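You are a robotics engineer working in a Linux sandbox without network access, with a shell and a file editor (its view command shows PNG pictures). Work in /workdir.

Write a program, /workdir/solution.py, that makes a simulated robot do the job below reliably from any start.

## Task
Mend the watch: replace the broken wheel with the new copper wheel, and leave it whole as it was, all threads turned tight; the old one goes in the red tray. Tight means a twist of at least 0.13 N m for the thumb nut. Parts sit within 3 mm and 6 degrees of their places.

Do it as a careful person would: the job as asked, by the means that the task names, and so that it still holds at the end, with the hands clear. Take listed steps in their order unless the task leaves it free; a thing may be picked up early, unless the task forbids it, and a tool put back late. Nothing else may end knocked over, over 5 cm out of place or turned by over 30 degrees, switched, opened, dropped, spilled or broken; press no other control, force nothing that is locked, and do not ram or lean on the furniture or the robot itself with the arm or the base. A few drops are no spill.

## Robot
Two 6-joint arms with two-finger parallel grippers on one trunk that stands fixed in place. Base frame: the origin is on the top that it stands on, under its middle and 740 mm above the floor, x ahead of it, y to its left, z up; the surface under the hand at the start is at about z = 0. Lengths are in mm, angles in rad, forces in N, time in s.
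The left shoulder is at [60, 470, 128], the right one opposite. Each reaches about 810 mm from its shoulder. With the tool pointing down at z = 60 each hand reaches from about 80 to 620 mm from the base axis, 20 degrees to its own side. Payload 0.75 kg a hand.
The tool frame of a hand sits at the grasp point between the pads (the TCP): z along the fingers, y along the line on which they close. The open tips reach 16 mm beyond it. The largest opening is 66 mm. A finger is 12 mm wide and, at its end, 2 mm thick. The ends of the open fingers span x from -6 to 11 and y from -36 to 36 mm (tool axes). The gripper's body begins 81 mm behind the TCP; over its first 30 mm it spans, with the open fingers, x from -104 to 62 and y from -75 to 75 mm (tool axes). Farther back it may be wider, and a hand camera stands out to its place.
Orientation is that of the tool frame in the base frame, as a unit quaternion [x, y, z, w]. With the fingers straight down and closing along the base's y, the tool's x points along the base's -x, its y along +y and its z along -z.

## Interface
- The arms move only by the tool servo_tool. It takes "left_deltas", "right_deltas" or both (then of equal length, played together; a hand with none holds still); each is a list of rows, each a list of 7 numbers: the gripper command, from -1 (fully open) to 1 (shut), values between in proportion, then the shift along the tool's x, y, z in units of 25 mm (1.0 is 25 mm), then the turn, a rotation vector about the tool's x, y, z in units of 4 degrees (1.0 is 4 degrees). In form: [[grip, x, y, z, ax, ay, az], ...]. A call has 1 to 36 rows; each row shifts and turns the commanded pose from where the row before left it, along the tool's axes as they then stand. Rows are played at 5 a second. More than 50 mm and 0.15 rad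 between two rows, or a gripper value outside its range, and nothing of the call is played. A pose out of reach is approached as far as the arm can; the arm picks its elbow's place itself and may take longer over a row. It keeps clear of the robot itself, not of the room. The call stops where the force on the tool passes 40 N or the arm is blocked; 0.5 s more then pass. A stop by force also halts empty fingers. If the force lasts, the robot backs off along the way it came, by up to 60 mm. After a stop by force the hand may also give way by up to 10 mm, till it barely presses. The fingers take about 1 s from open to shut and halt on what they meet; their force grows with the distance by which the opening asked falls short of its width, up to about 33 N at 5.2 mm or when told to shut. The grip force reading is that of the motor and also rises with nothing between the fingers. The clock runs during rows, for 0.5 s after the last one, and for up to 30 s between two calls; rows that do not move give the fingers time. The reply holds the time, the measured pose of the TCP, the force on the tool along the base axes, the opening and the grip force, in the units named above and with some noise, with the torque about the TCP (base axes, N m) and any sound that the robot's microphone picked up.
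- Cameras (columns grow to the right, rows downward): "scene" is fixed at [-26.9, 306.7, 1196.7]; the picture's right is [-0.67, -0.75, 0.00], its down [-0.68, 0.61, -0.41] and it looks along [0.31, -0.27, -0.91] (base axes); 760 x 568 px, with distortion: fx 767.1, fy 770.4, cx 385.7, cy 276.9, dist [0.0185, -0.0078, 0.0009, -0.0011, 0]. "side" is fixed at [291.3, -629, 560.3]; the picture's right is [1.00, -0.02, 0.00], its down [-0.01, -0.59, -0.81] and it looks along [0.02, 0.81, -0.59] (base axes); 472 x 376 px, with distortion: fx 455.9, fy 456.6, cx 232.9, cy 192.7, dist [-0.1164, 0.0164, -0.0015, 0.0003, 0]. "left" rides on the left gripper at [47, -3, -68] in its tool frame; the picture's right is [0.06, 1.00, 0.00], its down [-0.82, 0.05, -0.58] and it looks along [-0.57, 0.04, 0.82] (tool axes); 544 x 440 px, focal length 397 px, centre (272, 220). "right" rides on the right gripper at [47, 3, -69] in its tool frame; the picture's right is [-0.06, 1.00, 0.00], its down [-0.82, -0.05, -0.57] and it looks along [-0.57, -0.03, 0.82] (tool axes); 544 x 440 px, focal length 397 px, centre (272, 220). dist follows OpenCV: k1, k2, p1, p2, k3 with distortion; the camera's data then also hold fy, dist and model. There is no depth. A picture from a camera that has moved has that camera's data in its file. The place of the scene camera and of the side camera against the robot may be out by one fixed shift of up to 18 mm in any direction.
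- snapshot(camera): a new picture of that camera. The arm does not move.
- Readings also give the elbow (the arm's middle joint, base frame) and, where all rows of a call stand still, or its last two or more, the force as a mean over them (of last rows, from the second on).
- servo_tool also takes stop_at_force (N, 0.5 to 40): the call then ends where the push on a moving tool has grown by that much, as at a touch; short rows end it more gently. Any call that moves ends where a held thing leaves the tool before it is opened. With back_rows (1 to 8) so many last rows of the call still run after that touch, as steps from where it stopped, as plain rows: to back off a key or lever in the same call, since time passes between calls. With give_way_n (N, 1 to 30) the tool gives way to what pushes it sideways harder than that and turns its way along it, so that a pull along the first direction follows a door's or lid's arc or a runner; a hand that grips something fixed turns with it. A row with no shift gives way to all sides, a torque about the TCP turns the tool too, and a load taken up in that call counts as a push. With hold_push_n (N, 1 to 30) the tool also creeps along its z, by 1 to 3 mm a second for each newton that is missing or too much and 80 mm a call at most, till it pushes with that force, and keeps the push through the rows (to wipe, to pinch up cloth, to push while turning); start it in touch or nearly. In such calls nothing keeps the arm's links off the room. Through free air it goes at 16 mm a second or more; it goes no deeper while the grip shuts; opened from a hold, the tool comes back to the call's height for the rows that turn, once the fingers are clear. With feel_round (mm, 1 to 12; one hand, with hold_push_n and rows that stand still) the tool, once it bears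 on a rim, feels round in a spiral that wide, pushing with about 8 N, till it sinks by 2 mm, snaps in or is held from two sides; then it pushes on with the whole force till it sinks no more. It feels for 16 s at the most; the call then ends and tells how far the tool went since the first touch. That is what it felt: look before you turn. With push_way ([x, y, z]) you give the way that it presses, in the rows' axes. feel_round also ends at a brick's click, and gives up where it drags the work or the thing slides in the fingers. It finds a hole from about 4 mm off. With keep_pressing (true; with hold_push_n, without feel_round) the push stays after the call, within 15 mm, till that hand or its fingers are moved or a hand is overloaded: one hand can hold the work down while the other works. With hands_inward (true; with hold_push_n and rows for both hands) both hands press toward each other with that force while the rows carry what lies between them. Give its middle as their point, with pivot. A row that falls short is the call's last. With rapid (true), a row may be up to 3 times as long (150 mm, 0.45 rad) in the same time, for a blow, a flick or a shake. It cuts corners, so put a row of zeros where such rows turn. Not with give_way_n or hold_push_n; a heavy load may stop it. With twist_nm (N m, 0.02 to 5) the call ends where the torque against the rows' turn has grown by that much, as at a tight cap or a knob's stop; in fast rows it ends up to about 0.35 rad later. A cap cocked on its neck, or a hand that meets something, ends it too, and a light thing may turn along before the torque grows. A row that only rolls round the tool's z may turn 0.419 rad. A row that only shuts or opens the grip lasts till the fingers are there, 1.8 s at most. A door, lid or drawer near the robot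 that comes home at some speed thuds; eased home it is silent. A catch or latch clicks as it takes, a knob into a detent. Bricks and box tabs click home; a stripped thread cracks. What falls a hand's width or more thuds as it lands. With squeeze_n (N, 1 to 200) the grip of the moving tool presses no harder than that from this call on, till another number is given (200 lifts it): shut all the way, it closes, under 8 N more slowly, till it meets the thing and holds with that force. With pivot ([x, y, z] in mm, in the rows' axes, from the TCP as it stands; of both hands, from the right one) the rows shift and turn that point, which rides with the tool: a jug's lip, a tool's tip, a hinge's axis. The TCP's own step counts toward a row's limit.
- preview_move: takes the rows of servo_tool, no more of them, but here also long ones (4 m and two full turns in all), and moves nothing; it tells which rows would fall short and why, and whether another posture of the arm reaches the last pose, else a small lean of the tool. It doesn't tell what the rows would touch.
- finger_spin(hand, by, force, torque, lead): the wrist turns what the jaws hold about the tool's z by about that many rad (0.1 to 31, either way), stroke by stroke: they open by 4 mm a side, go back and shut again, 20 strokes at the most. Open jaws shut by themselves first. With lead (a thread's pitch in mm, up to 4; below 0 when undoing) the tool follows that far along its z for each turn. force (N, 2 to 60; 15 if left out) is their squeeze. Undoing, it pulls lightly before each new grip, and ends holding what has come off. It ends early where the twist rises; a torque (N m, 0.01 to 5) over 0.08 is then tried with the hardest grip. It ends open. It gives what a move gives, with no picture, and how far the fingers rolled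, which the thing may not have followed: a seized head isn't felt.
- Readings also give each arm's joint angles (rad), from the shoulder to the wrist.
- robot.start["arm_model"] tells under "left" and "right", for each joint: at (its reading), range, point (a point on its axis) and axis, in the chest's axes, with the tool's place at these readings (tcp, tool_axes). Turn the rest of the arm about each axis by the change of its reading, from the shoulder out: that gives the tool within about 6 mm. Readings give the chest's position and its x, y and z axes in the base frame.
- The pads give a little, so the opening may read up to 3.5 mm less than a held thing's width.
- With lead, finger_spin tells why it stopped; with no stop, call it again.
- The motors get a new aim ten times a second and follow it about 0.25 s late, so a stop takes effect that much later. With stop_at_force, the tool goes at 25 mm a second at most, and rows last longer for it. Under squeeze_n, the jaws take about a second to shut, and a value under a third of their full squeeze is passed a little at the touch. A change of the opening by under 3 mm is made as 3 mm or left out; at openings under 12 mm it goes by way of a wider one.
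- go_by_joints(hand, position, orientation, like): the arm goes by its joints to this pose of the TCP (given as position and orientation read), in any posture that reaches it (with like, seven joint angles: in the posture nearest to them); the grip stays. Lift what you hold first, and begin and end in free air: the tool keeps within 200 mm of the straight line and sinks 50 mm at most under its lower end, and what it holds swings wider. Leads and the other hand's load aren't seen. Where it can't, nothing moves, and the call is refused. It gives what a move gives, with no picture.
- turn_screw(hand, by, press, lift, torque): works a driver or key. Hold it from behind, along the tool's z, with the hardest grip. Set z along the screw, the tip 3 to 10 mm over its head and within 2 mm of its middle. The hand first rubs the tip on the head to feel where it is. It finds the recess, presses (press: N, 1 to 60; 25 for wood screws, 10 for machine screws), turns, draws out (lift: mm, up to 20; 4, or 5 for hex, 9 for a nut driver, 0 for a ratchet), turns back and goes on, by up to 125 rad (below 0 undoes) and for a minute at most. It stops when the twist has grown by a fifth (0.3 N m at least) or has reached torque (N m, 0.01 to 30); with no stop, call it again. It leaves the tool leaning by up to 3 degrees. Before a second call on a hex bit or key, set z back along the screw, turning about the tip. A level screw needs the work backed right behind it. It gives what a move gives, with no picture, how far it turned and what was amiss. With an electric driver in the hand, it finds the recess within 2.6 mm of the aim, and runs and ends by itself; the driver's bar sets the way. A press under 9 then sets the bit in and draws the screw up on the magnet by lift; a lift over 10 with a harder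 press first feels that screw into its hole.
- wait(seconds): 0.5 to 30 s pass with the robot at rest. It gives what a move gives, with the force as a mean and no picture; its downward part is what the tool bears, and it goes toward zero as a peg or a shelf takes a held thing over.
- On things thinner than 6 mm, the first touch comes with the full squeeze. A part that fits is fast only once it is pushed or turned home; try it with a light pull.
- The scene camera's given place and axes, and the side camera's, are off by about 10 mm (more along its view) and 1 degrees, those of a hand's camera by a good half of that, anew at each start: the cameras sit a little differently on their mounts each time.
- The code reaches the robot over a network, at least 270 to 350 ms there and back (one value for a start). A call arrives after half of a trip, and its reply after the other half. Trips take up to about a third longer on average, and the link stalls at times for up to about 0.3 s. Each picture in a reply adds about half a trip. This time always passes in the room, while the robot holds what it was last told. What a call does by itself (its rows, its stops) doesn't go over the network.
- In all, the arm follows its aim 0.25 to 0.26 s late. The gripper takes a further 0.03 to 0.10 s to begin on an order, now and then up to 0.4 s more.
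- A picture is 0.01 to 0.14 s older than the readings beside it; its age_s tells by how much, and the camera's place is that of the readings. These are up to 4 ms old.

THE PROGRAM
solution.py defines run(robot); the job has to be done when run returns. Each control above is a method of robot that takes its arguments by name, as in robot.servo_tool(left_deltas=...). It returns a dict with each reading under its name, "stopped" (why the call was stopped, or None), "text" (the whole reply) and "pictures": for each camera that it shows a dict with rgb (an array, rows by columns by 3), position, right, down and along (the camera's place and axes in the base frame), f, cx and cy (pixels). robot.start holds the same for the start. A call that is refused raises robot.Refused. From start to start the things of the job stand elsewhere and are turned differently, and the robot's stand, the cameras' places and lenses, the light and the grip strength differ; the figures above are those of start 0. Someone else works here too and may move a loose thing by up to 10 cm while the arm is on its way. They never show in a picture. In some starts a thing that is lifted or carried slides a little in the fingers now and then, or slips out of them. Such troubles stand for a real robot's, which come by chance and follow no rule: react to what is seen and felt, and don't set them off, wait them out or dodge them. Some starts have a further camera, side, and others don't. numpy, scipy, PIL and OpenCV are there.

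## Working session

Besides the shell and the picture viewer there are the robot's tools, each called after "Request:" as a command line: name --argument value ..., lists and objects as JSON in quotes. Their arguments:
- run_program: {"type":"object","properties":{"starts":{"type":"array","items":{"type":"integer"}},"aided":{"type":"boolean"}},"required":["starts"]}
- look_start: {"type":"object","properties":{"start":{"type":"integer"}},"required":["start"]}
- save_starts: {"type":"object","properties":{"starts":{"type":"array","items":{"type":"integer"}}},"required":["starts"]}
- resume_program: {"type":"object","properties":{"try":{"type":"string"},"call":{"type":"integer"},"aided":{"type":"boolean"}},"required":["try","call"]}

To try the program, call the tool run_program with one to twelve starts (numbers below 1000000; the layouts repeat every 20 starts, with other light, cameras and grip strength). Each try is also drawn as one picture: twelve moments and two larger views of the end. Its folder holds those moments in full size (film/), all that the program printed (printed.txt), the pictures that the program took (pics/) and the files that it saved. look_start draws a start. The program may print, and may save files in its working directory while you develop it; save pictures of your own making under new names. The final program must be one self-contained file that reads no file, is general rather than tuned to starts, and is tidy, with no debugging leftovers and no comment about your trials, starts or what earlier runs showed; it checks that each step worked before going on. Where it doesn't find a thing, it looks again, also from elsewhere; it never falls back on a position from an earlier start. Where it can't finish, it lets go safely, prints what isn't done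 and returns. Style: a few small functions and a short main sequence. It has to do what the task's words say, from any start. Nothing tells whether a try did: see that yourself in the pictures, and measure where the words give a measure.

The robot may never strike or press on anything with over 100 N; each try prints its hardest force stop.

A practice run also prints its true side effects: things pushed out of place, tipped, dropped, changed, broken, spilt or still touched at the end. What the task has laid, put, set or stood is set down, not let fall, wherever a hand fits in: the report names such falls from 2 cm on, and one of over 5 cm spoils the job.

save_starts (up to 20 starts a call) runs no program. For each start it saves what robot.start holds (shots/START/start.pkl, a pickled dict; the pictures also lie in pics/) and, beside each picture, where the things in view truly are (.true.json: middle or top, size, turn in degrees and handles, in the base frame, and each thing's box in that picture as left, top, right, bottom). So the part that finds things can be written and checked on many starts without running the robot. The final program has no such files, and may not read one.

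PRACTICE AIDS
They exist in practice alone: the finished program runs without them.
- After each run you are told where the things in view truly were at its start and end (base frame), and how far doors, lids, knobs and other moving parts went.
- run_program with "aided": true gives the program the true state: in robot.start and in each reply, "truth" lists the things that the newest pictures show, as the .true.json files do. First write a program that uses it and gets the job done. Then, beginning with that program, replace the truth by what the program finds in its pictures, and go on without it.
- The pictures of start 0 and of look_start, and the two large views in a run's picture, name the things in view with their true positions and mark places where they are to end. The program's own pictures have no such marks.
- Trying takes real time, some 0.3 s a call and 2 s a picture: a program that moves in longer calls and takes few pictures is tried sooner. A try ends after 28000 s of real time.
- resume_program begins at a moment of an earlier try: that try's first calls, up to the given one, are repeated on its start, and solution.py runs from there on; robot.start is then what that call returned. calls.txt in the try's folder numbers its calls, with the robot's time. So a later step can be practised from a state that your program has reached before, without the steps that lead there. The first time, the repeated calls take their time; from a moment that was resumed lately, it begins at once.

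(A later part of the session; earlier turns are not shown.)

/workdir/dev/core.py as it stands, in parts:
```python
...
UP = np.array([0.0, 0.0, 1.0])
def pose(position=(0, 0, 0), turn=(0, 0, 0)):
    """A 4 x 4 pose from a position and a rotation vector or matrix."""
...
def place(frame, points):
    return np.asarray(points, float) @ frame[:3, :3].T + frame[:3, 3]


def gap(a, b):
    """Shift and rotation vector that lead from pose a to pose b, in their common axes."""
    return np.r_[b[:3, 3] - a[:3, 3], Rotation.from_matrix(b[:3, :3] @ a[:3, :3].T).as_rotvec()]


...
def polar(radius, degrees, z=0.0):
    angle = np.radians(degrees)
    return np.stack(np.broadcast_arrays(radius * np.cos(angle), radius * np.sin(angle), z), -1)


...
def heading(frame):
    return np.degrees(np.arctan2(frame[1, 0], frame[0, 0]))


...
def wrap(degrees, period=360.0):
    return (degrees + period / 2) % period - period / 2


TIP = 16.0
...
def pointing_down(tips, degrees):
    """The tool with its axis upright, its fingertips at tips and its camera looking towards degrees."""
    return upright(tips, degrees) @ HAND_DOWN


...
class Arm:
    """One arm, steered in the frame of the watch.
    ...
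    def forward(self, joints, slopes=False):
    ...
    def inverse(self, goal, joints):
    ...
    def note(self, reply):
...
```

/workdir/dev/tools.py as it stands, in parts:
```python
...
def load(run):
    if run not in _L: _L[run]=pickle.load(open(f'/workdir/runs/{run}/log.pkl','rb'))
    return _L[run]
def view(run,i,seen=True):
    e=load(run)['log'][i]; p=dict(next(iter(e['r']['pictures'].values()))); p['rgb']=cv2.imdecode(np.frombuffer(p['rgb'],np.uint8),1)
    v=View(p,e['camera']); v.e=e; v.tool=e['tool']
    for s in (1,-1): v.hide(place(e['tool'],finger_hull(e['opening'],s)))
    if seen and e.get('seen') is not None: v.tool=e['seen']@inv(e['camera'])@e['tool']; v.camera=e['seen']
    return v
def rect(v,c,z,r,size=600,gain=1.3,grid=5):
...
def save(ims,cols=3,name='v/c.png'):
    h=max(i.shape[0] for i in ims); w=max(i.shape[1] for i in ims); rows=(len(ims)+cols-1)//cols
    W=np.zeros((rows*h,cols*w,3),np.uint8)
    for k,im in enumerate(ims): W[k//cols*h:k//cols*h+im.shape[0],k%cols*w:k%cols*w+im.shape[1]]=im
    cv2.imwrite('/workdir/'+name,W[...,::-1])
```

View /workdir/v/c.png

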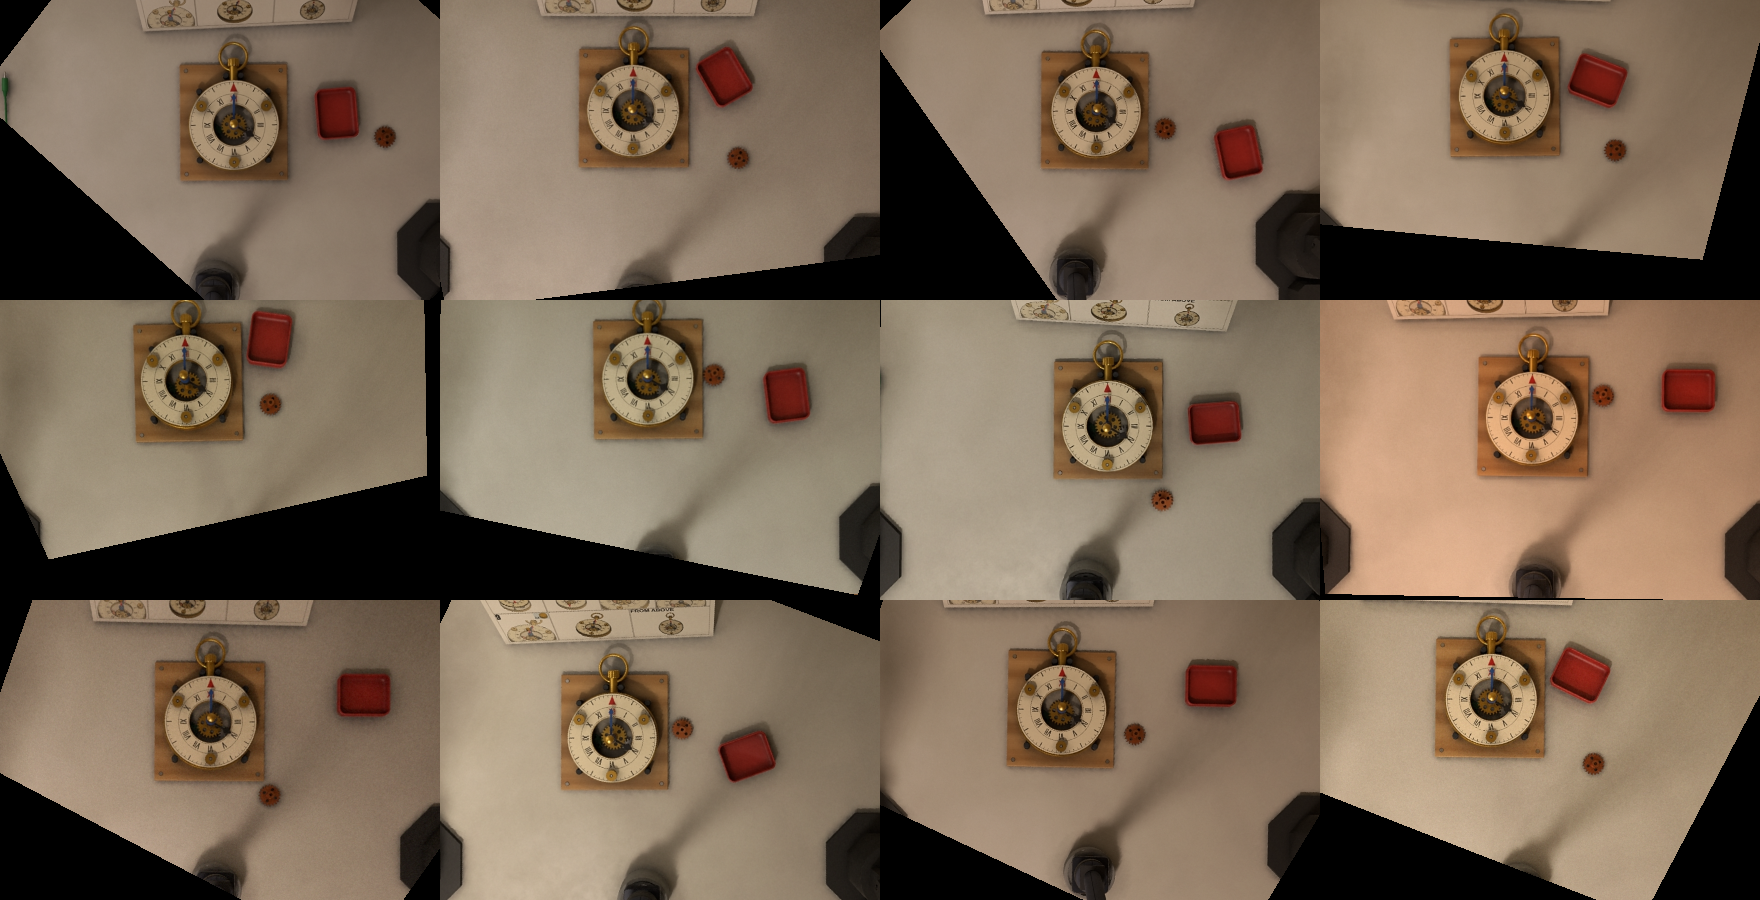

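```bash
cd /workdir; cat dev/e7.py dev/e8.py dev/e9.py; cut -c1-260 runs/013_start0/printed.txt | grep -v sight | sed -n 1,40p
```

```text
def nut(robot): return [t for t in truth(robot, 'thumb nut') if t[0][1] > 100]
def main(robot):
    L, R = restore(robot, BLOB, Arm, Arm); a = L
    P = polar(72, 60)
    a.settle(at(P, 42.5, -90, .5)); rep(a); a.look()
    for k in range(12):
        a.roll(-2.9); rep(a, 'back')
        a.set_opening(0); z0 = tipsz(a)
        a.roll(2.9); rep(a, 'undo'); print(nut(robot))
        c = a.command; z1 = tipsz(a)
        a.play([raised(c, h) for h in (3, 6, 8, 8)]); rep(a, 'pull'); print(nut(robot))
        if tipsz(a) - z1 > 2.5: break
        a.play([raised(c, 1)] * 2)
        a.set_opening(33)
    keep(L, R)
    a.glide(raised(a.tool, 6), free=False); rep(a, 'lift'); a.look(); print(nut(robot))
    a.glide(raised(a.tool, 10), free=False); rep(a, 'lift'); a.look(); print(nut(robot))
    keep(L, R); print(list(STATE))
def nut(robot): return [t for t in truth(robot, 'thumb nut') if t[0][1] > 100]
def main(robot):
    L, R = restore(robot, BLOB, Arm, Arm); a = L
    P = polar(72, 60)
    a.go(at(P, 66, -90, 0)); sight_dial(a)
    a.settle(at(P, 62, -90, 0)); sight_dial(a)
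    a.settle(at(P, 48.5, -90, 0), tries=2); a.set_opening(0); rep(a, 'grip'); sight_dial(a)
    hold = inv(a.tool) @ upright(P + 46 * UP); print('hold', hold[:3, 3])
    for d in ((0, 0), (1, 0), (0, 1.6), (-2.2, 0), (0, -2.8), (0, 0)):
        a.glide(raised(a.tool, 9), free=False)
        a.settle(upright(P + [*d, 53]) @ inv(hold), .4); print(d, 'part', (a.tool @ hold)[:3, 3] - P, nut(robot))
        a.glide(upright(P + [*d, 44]) @ inv(hold), free=False); print('    part', (a.tool @ hold)[:3, 3] - P, nut(robot)); rep(a)
    a.look()
    base = upright(P + [0, 0, 44]) @ inv(hold)
    for k in range(8):
        a.set_opening(33); 
        a.roll(2.9)
        a.set_opening(0, squeeze_n=10); rep(a, 'grip')
        ok = a.roll(-2.9, twist_nm=0.08); rep(a, 'turn'); print(nut(robot))
        a.play([raised(a.command, -0.9)])
        if not ok: break
    a.set_opening(33); a.roll(2.0); a.set_opening(0, squeeze_n=200); rep(a, 'hard')
    for k in range(14):
        a.play([a.command @ pose(turn=UP * .015)] * 1); rep(a, 'tw %.3f' % (a.inverse(a.command, a.joints) - a.joints)[5]); print(nut(robot))
    for k in range(6):
        a.play([a.command @ pose(turn=UP * .1)] * 1); rep(a, 'tw %.3f' % (a.inverse(a.command, a.joints) - a.joints)[5]); print(nut(robot))
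    a.set_opening(33); a.glide(raised(a.tool, 20)); a.look()
def main(robot):
    L, R = restore(robot, BLOB, Arm, Arm); a = L
    name = 'thumb nut'
    for deg, spot, yaw in ((60, (-200, 100), -90), (180, (-200, 150), 0), (-60, (-200, 200), 90)):
        P = polar(72, deg); robot.tag = 'nut%d' % deg
        a.grip = 1 - 35 / 33
        a.go(raised(a.tool, 90 - tipsz(a)))
        a.go(at(P, 90, yaw, 0)); sight_dial(a)
        a.go(at(P, 62, yaw, 0)); sight_dial(a)
        a.settle(at(P, 55 + 6 * (deg == 60), yaw, 0))
        a.settle(at(P, 43 + 6 * (deg == 60), yaw, 0), tries=2); rep(a, 'at')
        if deg == 60: a.set_opening(0)
        else:
            for k in range(7):
                a.roll(-ROLL, 33); miss = a.base[:3, :3].T @ (P + UP * (43 + .93 * k) - place(a.tool, TIP * UP)); print('   miss', miss)
                a.play([pose(.7 * miss) @ a.command]); a.roll(ROLL, 0, shift=.93 * UP)
            rep(a, 'undone'); print(truth(robot, name))
        a.glide(raised(a.tool, 12), free=False); rep(a, 'lift'); a.look(); print(truth(robot, name))
        a.go(raised(a.tool, 90 - tipsz(a)))
        a.go(at(spot, 90, 0)); a.go(at(spot, 20, 0)); a.look()
        a.glide(at(spot, 7, 0)); a.glide(at(spot, 0, 0), free=False); rep(a, 'down'); a.set_opening(35)
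        a.glide(raised(a.tool, 20)); a.look()
    a.go(raised(a.tool, 80)); a.look()
    robot.tag = 'dial'; a.grip = -1
    a.go(at((0, 63), 100, 0)); sight_dial(a)
    a.go(at((0, 63), 55, 0)); sight_dial(a)
    a.settle(at((0, 63), 46, 0)); a.settle(at((0, 63), 34, 0), tries=2); rep(a, 'at')
    keep(L, R)
    a.set_opening(0); rep(a, 'shut'); a.look()
    for h in (6, 8, 12, 22):
        a.glide(raised(a.tool, h), free=False); rep(a, 'lift'); a.look(); print(truth(robot, 'dial ring'))
    keep(L, R)
    a.go(at((0, 275), 85, 0)); a.look(); a.go(at((0, 275), 20, 0)); a.glide(at((0, 275), 7, 0)); rep(a); print(truth(robot, 'dial ring'))
    a.glide(at((0, 275), -1, 0), free=False); rep(a, 'down'); a.look(); a.set_opening(66); print(truth(robot, 'dial ring'))
    a.glide(raised(a.tool, 20)); a.go(raised(a.tool, 90)); a.look()
    robot.tag = 'open'
    for P, z, yaw in (((-20, 0), 140, 0), ((0, 0), 95, 0), ((0, 20), 95, -90), ((0, 20), 95, 90), ((10, 30), 95, -170), ((-11, 43), 60, 0), ((-11, 43), 60, -76)):
        a.go(at(P, max(z, 95), yaw)); a.go(at(P, z, yaw)); a.look()
    keep(L, R); print(list(STATE))
183 at l t400 tips [36.24 62.11 48.45] lean [-0.01  0.09] yaw -90.3 cmd- [ 0.51 -0.12  2.97] F [0.6, 0.2, -0.9] Tz -0.02 o 36.0 0.0 
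185 lift l t404 tips [36.1  61.21 59.96] lean [-0.21  0.25] yaw -90.3 cmd- [0.32 0.41 3.17] F [5.5, -6.1, 0.7] Tz 0.02 o 19.3 32.9 
[([354.0, -2.0, 45.0], -90.0, 0), ([353.0, 123.0, 62.0], -76.0, 0), ([245.0, 60.0, 45.0], -90.0, 0)]
192 down l t419 tips [-195.99   99.63    2.44] lean [-0.36 -0.21] yaw -0.1 cmd- [-2.2  -1.22 -0.49] F [0.3, 0.4, 2.6] Tz 0.04 o 19.3 33.0 
203 at l t441 tips [-71.6    0.95  42.21] lean [0.11 0.19] yaw -0.1 cmd- [-0.72 -1.49  3.52] F [-2.1, 5.5, -2.3] Tz -0.01 o 35.3 0.1 
   miss [-0.71  0.17  0.34]
   miss [-0.08 -0.48 -0.11]
   miss [-0.09  0.46 -0.14]
   miss [-0.06 -0.05 -0.24]
   miss [ 0.66 -0.07 -0.33]
   miss [ 0.16 -0.06 -0.58]
   miss [ 0.54  0.51 -0.39]
224 undone l t510 tips [-72.04  -0.44  49.46] lean [-0.3   0.02] yaw 104.2 cmd- [0.07 0.05 1.71] F [1.0, -1.0, 0.6] Tz -0.03 o 19.8 33.3 
[([353.0, -2.0, 45.0], -90.0, 0), ([121.0, 158.0, 5.0], 15.0, 0), ([245.0, 60.0, 51.0], 107.0, 1)]
225 lift l t514 tips [-72.59  -1.04  60.39] lean [-0.25  0.22] yaw 103.6 cmd- [-0.28 -0.36  4.16] F [2.3, -4.8, -0.3] Tz 0.02 o 19.8 32.7 
[([353.0, -2.0, 45.0], -90.0, 0), ([121.0, 158.0, 5.0], 15.0, 0), ([244.0, 59.0, 62.0], 106.0, 1)]
232 down l t529 tips [-196.77  151.85    3.42] lean [-0.2 -0.1] yaw -0.4 cmd- [-1.69 -3.68 -2.11] F [-2.3, 9.4, 9.2] Tz 0.01 o 19.8 33.3 
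246 at l t561 tips [ 34.94 -60.94  39.79] lean [0.4  0.15] yaw 90.0 cmd- [ 1.86 -0.4   8.34] F [-1.7, 4.1, -2.9] Tz 0.0 o 34.8 0.0 
   miss [ 0.72 -0.37  1.2 ]
   miss [-0.69 -0.23 -1.5 ]
   miss [ 0.21 -0.13 -1.06]
   miss [-0.2   0.11 -0.73]
   miss [-0.69  1.1  -3.54]
   miss [ 0.78 -0.77  0.3 ]
   miss [-0.23  0.36 -1.74]
267 undone l t631 tips [ 36.32 -62.58  50.32] lean [-0.54 -0.41] yaw 111.2 cmd- [ 0.59  1.05 -0.61] F [-1.9, 3.2, 0.1] Tz -0.03 o 19.7 33.5 
[([353.0, -2.0, 51.0], 106.0, 0), ([121.0, 158.0, 5.0], 15.0, 0), ([119.0, 211.0, 5.0], 2.0, 0)]
268 lift l t634 tips [ 37.01 -63.95  63.67] lean [-0.69 -0.42] yaw 110.5 cmd- [0.58 1.81 5.45] F [4.4, -5.5, 0.9] Tz 0.0 o 19.7 33.3 
[([353.0, -4.0, 64.0], 106.0, 1), ([121.0, 158.0, 5.0], 15.0, 0), ([119.0, 211.0, 5.0], 2.0, 0)]
275 down l t650 tips [-190.64  202.02    4.34] lean [-0.99 -0.57] yaw 0.2 cmd- [-7.55 -3.32 -2.27] F [0.2, 3.9, 12.8] Tz 0.04 o 19.7 32.7 
288 at l t677 tips [ 2.36 63.05 33.86] lean [0.01 0.2 ] yaw -0.0 cmd- [-1.05 -0.69  4.34] F [0.9, -0.5, -2.2] Tz -0.03 o 65.7 0.1 
289 shut l t679 tips [ 2.35 63.05 33.95] lean [0.01 0.18] yaw -0.1 cmd- [-1.05 -0.69  4.24] F [2.0, -4.4, -0.6] Tz 0.02 o 44.6 33.0 
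291 lift l t682 tips [ 2.55 62.57 39.86] lean [-0.04  0.17] yaw -0.2 cmd- [-1.35 -0.09  4.32] F [0.7, -3.3, -2.3] Tz 0.0 o 44.6 33.2 
[([317.0, 60.0, 42.0], -90.0, 0)]
293 lift l t686 tips [ 2.88 61.91 47.18] lean [-0.01  0.21] yaw -0.2 cmd- [-1.51  0.15  4.92] F [5.9, -7.8, -1.5] Tz 0.03 o 44.6 33.1 
[([317.0, 60.0, 49.0], -90.0, 0)]
295 lift l t690 tips [ 3.07 61.52 57.97] lean [0.03 0.27] yaw -0.2 cmd- [-1.48  0.    5.41] F [4.0, -5.5, -0.5] Tz 0.0 o 44.6 32.9 
[([318.0, 59.0, 60.0], -90.0, 0)]
297 lift l t694 tips [ 3.15 61.43 79.3 ] lean [0.11 0.3 ] yaw -0.2 cmd- [-1.44 -0.19  4.85] F [-3.6, 5.1, -2.8] Tz -0.02 o 44.6 32.5 
[([318.0, 59.0, 81.0], -90.0, 0)]
```

```bash
cd /workdir/dev; cat > t10.py <<'E'
from tools import *
class Rb:
    def __init__(s,d): s.start=d['start']
rows=[]
for s in (1,2,3,4,6,8,9,10,12,13,15,17):
    d=load(f'014_start{s}'); A={k:Arm(Rb(d),k,np.eye(4)) for k in ('left','right')}
    for e in d['log']:
        if e['name']!='servo_tool': continue
        for k,a in A.items():
            if k+'_deltas' not in e['kw']: continue
            prev=None; cs=[]
            for r in e['kw'][k+'_deltas']:
                a.command=a.command@pose(np.array(r[1:4])*25,np.radians(np.array(r[4:])*4)); cs.append(a.command)
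            a.note(e['r'])
            if e['r']['stopped'] or any('out of reach' in x for x in e['r']): print(s,k,'stop',[x for x in e['r'] if 'reach' in x]); continue
            qc=a.inverse(a.command,a.joints); qp=a.inverse(cs[-3],a.joints)
            f,J=a.forward(a.joints,True)
            rows.append(np.r_[s,k=='left',a.joints-qc,qc-qp,J[2],a.joints,f[:3,3]])
R=np.array(rows); np.save('/tmp/sag.npy',R)
np.set_printoptions(precision=3)
print(len(R))
for j in range(6):
    y=R[:,2+j]*1e3; sg=np.sign(R[:,8+j]); m=abs(R[:,8+j])>0.004
    X=np.c_[np.ones(len(R)),sg,R[:,14+j]/100][m]
    c=np.linalg.lstsq(X,y[m],rcond=None)[0]; res=y[m]-X@c
    print(j,m.sum(),c,'rms',res.std(), 'lever range',R[:,14+j].min(),R[:,14+j].max())
    if j in(1,2):
        print([ (int(s),int(l),round(res[(R[m,0]==s)&(R[m,1]==l)].mean(),1)) for s in (1,2,3,4,6,8,9,10,12,13,15,17) for l in (0,1) if ((R[m,0]==s)&(R[m,1]==l)).any()])
E
python3 t10.py
```

```text
168
0 115 [-0.825  3.143  0.   ] rms 5.737534994731407 lever range -0.0 -0.0
1 134 [ 4.766 -8.575  0.306] rms 7.205434387720753 lever range -558.9182450588526 -225.00408651131403
[(1, 0, np.float64(0.7)), (1, 1, np.float64(-0.8)), (2, 0, np.float64(2.4)), (2, 1, np.float64(7.7)), (3, 0, np.float64(-0.0)), (3, 1, np.float64(-5.3)), (4, 0, np.float64(-3.6)), (4, 1, np.float64(4.5)), (6, 0, np.float64(0.8)), (6, 1, np.float64(10.2)), (8, 0, np.float64(-0.2)), (8, 1, np.float64(-1.2)), (9, 0, np.float64(1.6)), (9, 1, np.float64(-2.3)), (10, 0, np.float64(1.8)), (10, 1, np.float64(-5.8)), (12, 0, np.float64(-1.7)), (12, 1, np.float64(-3.8)), (13, 0, np.float64(-1.5)), (13, 1, np.float64(-8.2)), (15, 0, np.float64(-1.3)), (15, 1, np.float64(2.7)), (17, 0, np.float64(3.0)), (17, 1, np.float64(-4.5))]
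2 158 [-12.425  -7.765  -5.148] rms 8.592377610238504 lever range -306.4455046213049 -248.08983238668446
[(1, 0, np.float64(-1.7)), (1, 1, np.float64(-1.7)), (2, 0, np.float64(-3.3)), (2, 1, np.float64(-0.0)), (3, 0, np.float64(-2.3)), (3, 1, np.float64(2.0)), (4, 0, np.float64(1.7)), (4, 1, np.float64(1.6)), (6, 0, np.float64(4.2)), (6, 1, np.float64(-7.5)), (8, 0, np.float64(3.8)), (8, 1, np.float64(0.7)), (9, 0, np.float64(-3.2)), (9, 1, np.float64(2.4)), (10, 0, np.float64(1.1)), (10, 1, np.float64(5.6)), (12, 0, np.float64(2.8)), (12, 1, np.float64(2.1)), (13, 0, np.float64(0.3)), (13, 1, np.float64(5.6)), (15, 0, np.float64(1.6)), (15, 1, np.float64(-3.0)), (17, 0, np.float64(-7.6)), (17, 1, np.float64(-3.2))]
3 18 [  2.39  -26.168 221.258] rms 7.958765433720985 lever range -16.337595831610145 16.895801912569922
4 163 [-0.689 -3.571  4.001] rms 5.39571759162068 lever range -9.678774031312733 13.280218872897262
5 120 [   -1.169     1.64  98470.846] rms 7.101215818164607 lever range -0.0052107347610387406 0.008143050476408925
```

```bash
cd /workdir/dev; cat > t10.py <<'E'
from tools import *
class Rb:
    def __init__(s,d): s.start=d['start']
np.set_printoptions(precision=2)
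for hyp in ('model','reading','nominal'):
  rows=[]
  for s in (1,2,3,4,6,8,9,10,12,13,15,17):
    d=load(f'014_start{s}'); A={k:Arm(Rb(d),k,np.eye(4)) for k in ('left','right')}
    for k,a in A.items():
        if hyp=='model' and s<5: print(s,k,gap(a.reading,a.tool_at_rest)*[1,1,1,1e3,1e3,1e3],gap(pointing_down((0,0,0),0),a.reading)[3:]*1e3)
        if hyp=='reading': a.command=a.reading
        if hyp=='nominal': a.command=pose(a.reading[:3,3],pointing_down((0,0,0),0)[:3,:3])
    for e in d['log']:
        if e['name']!='servo_tool': continue
        for k,a in A.items():
            if k+'_deltas' not in e['kw']: continue
            prev=None; cs=[]
            for r in e['kw'][k+'_deltas']:
                a.command=a.command@pose(np.array(r[1:4])*25,np.radians(np.array(r[4:])*4)); cs.append(a.command)
            a.note(e['r'])
            qc=a.inverse(a.command,a.joints); qp=a.inverse(cs[-3],a.joints)
            f,J=a.forward(a.joints,True)
            rows.append(np.r_[s,k=='left',a.joints-qc,qc-qp,J[2],a.joints,f[:3,3]])
  R=np.array(rows); print(hyp)
  for j in range(6):
    y=R[:,2+j]*1e3; sg=np.sign(R[:,8+j]); m=abs(R[:,8+j])>0.002
    X=np.c_[np.ones(len(R)),sg,R[:,14+j]/100*(j in (1,2))][m]
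    c=np.linalg.lstsq(X,y[m],rcond=None)[0]; res=y[m]-X@c
    print(j,m.sum(),c,'rms %.1f'%res.std())
print(load('014_start1')['log'][0]['r']['text'])
E
python3 t10.py
```

```text
1 left [ 0.    0.1  -0.2   0.95 -0.2  -0.56] [12. 10. -4.]
1 right [-0.1   0.2   0.   -1.11 -0.41 -1.44] [-10.  10.   4.]
2 left [-0.    0.1   0.   -0.64  0.35  0.65] [14. 10. -6.]
2 right [-0.1  -0.1   0.   -0.91  1.19 -0.95] [-10.   8.   6.]
3 left [-0.1  -0.2   0.1   0.1   0.15 -0.5 ] [14. 10. -4.]
3 right [-0.1  -0.5   0.   -0.9  -0.1  -0.65] [-8. 10.  4.]
4 left [ 0.2   0.    0.1   0.75  1.35 -0.3 ] [12.  8. -4.]
4 right [ 0.1   0.    0.2   0.29  0.74 -1.46] [-14.  10.   6.]
model
0 118 [-0.68  3.    0.  ] rms 5.7
1 153 [ 4.7  -7.94  0.29] rms 7.1
2 162 [-12.57  -7.73  -5.21] rms 8.5
3 42 [ 3.11 -0.12  0.  ] rms 13.1
4 166 [-0.62 -3.64  0.  ] rms 5.4
5 120 [-1.05  1.89  0.  ] rms 7.4
reading
0 118 [-0.52  2.89  0.  ] rms 5.8
1 153 [ 2.97 -7.94 -0.09] rms 7.2
2 162 [-13.32  -7.64  -5.49] rms 8.7
3 46 [1.36 1.52 0.  ] rms 12.9
4 166 [ 0.1  -3.62  0.  ] rms 5.4
5 120 [-1.17  1.43  0.  ] rms 7.3
nominal
0 118 [ 0.11 -0.57  0.  ] rms 4.0
1 152 [11.75 -8.21  0.68] rms 8.7
2 163 [52.17 -7.01 20.5 ] rms 10.2
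3 51 [ 0.03 -0.35  0.  ] rms 3.3
4 166 [17.11 -3.29  0.  ] rms 6.7
5 120 [0.51 0.3  0.  ] rms 6.0
time: 3.3
left_position: [320.3, 499.2, 207.4]
left_orientation: [0.0, 1.0, -0.008, 0.001]
left_contact_force: [3.6, 0.1, 2.2]
left_wrist_torque: [0.03, 0.16, -0.02]
left_opening: 66.0
left_gripper_force: 0.0
left_joint angles: [-0.124, -0.318, 0.0, 1.97, 0.016, 1.491, -0.126]
left_elbow: [23.1, 465.0, 432.0]
right_position: [338.1, -246.3, 272.1]
right_orientation: [-0.001, 1.0, -0.005, -0.004]
right_contact_force: [-1.5, -0.1, -1.4]
right_wrist_torque: [-0.01, -0.14, 0.01]
right_opening: 66.0
right_gripper_force: 0.0
right_joint angles: [0.679, 0.012, 0.0, 1.41, -0.002, 1.735, 0.675]
right_elbow: [108.9, -430.1, 426.9]
left joints allow a turn about the tool's z of: [2.793, -3.142]
chest position: [0.1, 0.2, 127.9]
chest axes: [[1.0, 0.0, 0.0], [0.0, 1.0, 0.0], [0.0, 0.0, 1.0]]
```

```bash
cd /workdir/dev; cat > t10.py <<'E'
from tools import *
from scipy.optimize import least_squares
class Rb:
    def __init__(s,d): s.start=d['start']
np.set_printoptions(precision=2)
data=[]
for s in (1,2,3,4,6,8,9,10,12,13,15,17):
    d=load(f'014_start{s}'); A={k:Arm(Rb(d),k,np.eye(4)) for k in ('left','right')}
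    c0={}
    for k,a in A.items(): a.command=c0[k]=pose(a.reading[:3,3],pointing_down((0,0,0),0)[:3,:3])
    for e in d['log']:
        if e['name']!='servo_tool': continue
        for k,a in A.items():
            if k+'_deltas' not in e['kw']: continue
            cs=[]
            for r in e['kw'][k+'_deltas']:
                a.command=a.command@pose(np.array(r[1:4])*25,np.radians(np.array(r[4:])*4)); cs.append(a.command)
            a.note(e['r'])
            qc=a.inverse(a.command,a.joints); qp=a.inverse(cs[-3],a.joints)
            f,J=a.forward(a.joints,True)
            # effect of D (shift, rot about c0) on joints
            r=a.command[:3,3]-c0[k][:3,3]
            M=np.eye(6); M[:3,3:]=np.array([np.cross(ax,r) for ax in np.eye(3)]).T
            data.append(dict(s=s,k=k,y=a.joints-qc,sg=np.tanh((qc-qp)/0.004),lev=J[2]/100,G=inv(J)@M,ok=abs(qc-qp)>0.004))
keys=sorted({(d['s'],d['k']) for d in data})
for mode in ('free','shift only','common'):
    X=[];Y=[];Jx=[]
    nD={'free':6*len(keys),'shift only':3*len(keys),'common':12}[mode]
    for d in data:
        for j in range(6):
            if not d['ok'][j]: continue
            x=np.zeros(18+nD); x[j]=d['sg'][j]; x[6+j]=d['lev'][j]*(j in(1,2)); x[12+j]=j in (1,2,4)
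            i=keys.index((d['s'],d['k'])); sc=np.array([1,1,1,1e-3,1e-3,1e-3])*1e3
            if mode=='free': x[18+6*i:24+6*i]=d['G'][j]*sc
            elif mode=='common': i=d['k']=='left'; x[18+6*i:24+6*i]=d['G'][j]*sc
            else: x[18+3*i:21+3*i]=(d['G'][j]*sc)[:3]
            X.append(x);Y.append(d['y'][j]*1e3);Jx.append(j)
    X=np.array(X);Y=np.array(Y);Jx=np.array(Jx)
    c=np.linalg.solve(X.T@X+np.diag([1e-3]*18+[0.03]*nD),X.T@Y); res=Y-X@c
    print(mode,'fric',c[:6],'lev',c[6:12],'const',c[12:18],'rms',[round(res[Jx==j].std(),1) for j in range(6)])
    print(c[18:].reshape(-1,3 if mode=='shift only' else 6)[:10])
E
python3 t10.py
```

```text
free fric [-1.62 -9.64 -7.84 -2.62 -3.67 -2.86] lev [ 0.   -1.38 -5.42  0.    0.    0.  ] const [ 0.    8.11 -7.31  0.   -1.8   0.  ] rms [np.float64(3.5), np.float64(5.8), np.float64(5.9), np.float64(3.4), np.float64(4.4), np.float64(3.8)]
[[-0.72  0.58  9.47 -2.87 -0.18 -7.08]
 [ 0.08  0.31  5.18 -1.48 -3.06  3.7 ]
 [ 1.03 -0.87  6.51 -4.24  4.13 -2.43]
 [-0.89  1.97  5.98  8.93  9.54  2.72]
 [-1.44  0.5   9.26  1.38 -2.03 -7.05]
 [-0.2  -0.25  6.41 -3.32 -8.75  6.67]
 [-0.64  0.3   7.45 -7.56  4.85 -7.7 ]
 [ 0.28 -1.23  8.04 -1.48 -1.35  4.97]
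 [ 2.17 -0.25  3.86 10.41 -4.23 -5.7 ]
 [-0.04 -1.28  4.5  -3.71 -0.06  3.46]]
shift only fric [-2.25 -9.17 -7.9  -1.19 -3.67 -1.65] lev [ 0.   -0.42 -5.95  0.    0.    0.  ] const [ 0.   12.56 -9.84  0.   -3.1   0.  ] rms [np.float64(4.7), np.float64(6.1), np.float64(6.2), np.float64(3.1), np.float64(4.7), np.float64(4.2)]
[[ 0.86  2.06  8.84]
 [-0.   -0.19  5.14]
 [ 1.6  -0.18  6.39]
 [ 0.69  0.39  5.88]
 [ 0.16  1.78  9.45]
 [-0.43 -1.01  5.42]
 [ 1.21  2.    6.62]
 [ 1.21 -2.12  8.49]
 [ 2.05 -0.9   5.95]
 [ 0.32 -1.66  5.39]]
common fric [-0.53 -8.97 -8.03 -0.94 -3.73 -1.56] lev [  0.    -0.36 -10.92   0.     0.     0.  ] const [  0.    10.17 -20.82   0.    -5.74   0.  ] rms [np.float64(4.1), np.float64(6.9), np.float64(8.1), np.float64(3.5), np.float64(5.9), np.float64(5.1)]
[[ 0.13 -0.3   5.87 -2.51  0.7   3.65]
 [-0.25  0.35  7.71  2.16 -0.32 -5.1 ]]
```

```bash
cd /workdir/dev; cat > t8.py <<'E'
from tools import *
ims=[]
for i in (4,8,34): ims.append(rect(view('009_start0',i),(25,0),53,40,500,1.5))
for i in (4,34,57): ims.append(rect(view('009_start0',i),polar(22,-120),43,35,500,1.8))
save(ims,3)
for i in (2,4,6,8,32,34,55,57,81,83,85): e=load('009_start0')['log'][i]; print(i,place(e['tool'],TIP*UP),wrap(heading(e['tool'])+180), e.get('seen') is not None)
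E
python3 t8.py
```

```text
2 [-23.01   3.46 143.58] -0.24424394503785152 True
4 [ -1.01  28.8  109.03] -69.87647475287196 True
6 [-18.04  19.96 106.61] 59.94943197698478 True
8 [ 0.69 -0.63 93.06] -0.17014104342410974 True
32 [-135.03   90.93   91.18] -0.2520529090973014 False
34 [ 1.63  0.03 85.09] 0.05740420285701475 True
55 [-145.37  141.47   88.38] -0.10763579579747784 False
57 [-1.87 -3.6  83.52] -100.24666161931395 True
81 [-146.41  198.24   88.8 ] -0.3946086418171717 False
83 [-23.7    0.27 108.15] -0.6415290812733474 True
85 [33.06 59.7  59.21] -90.21668500493917 True
```

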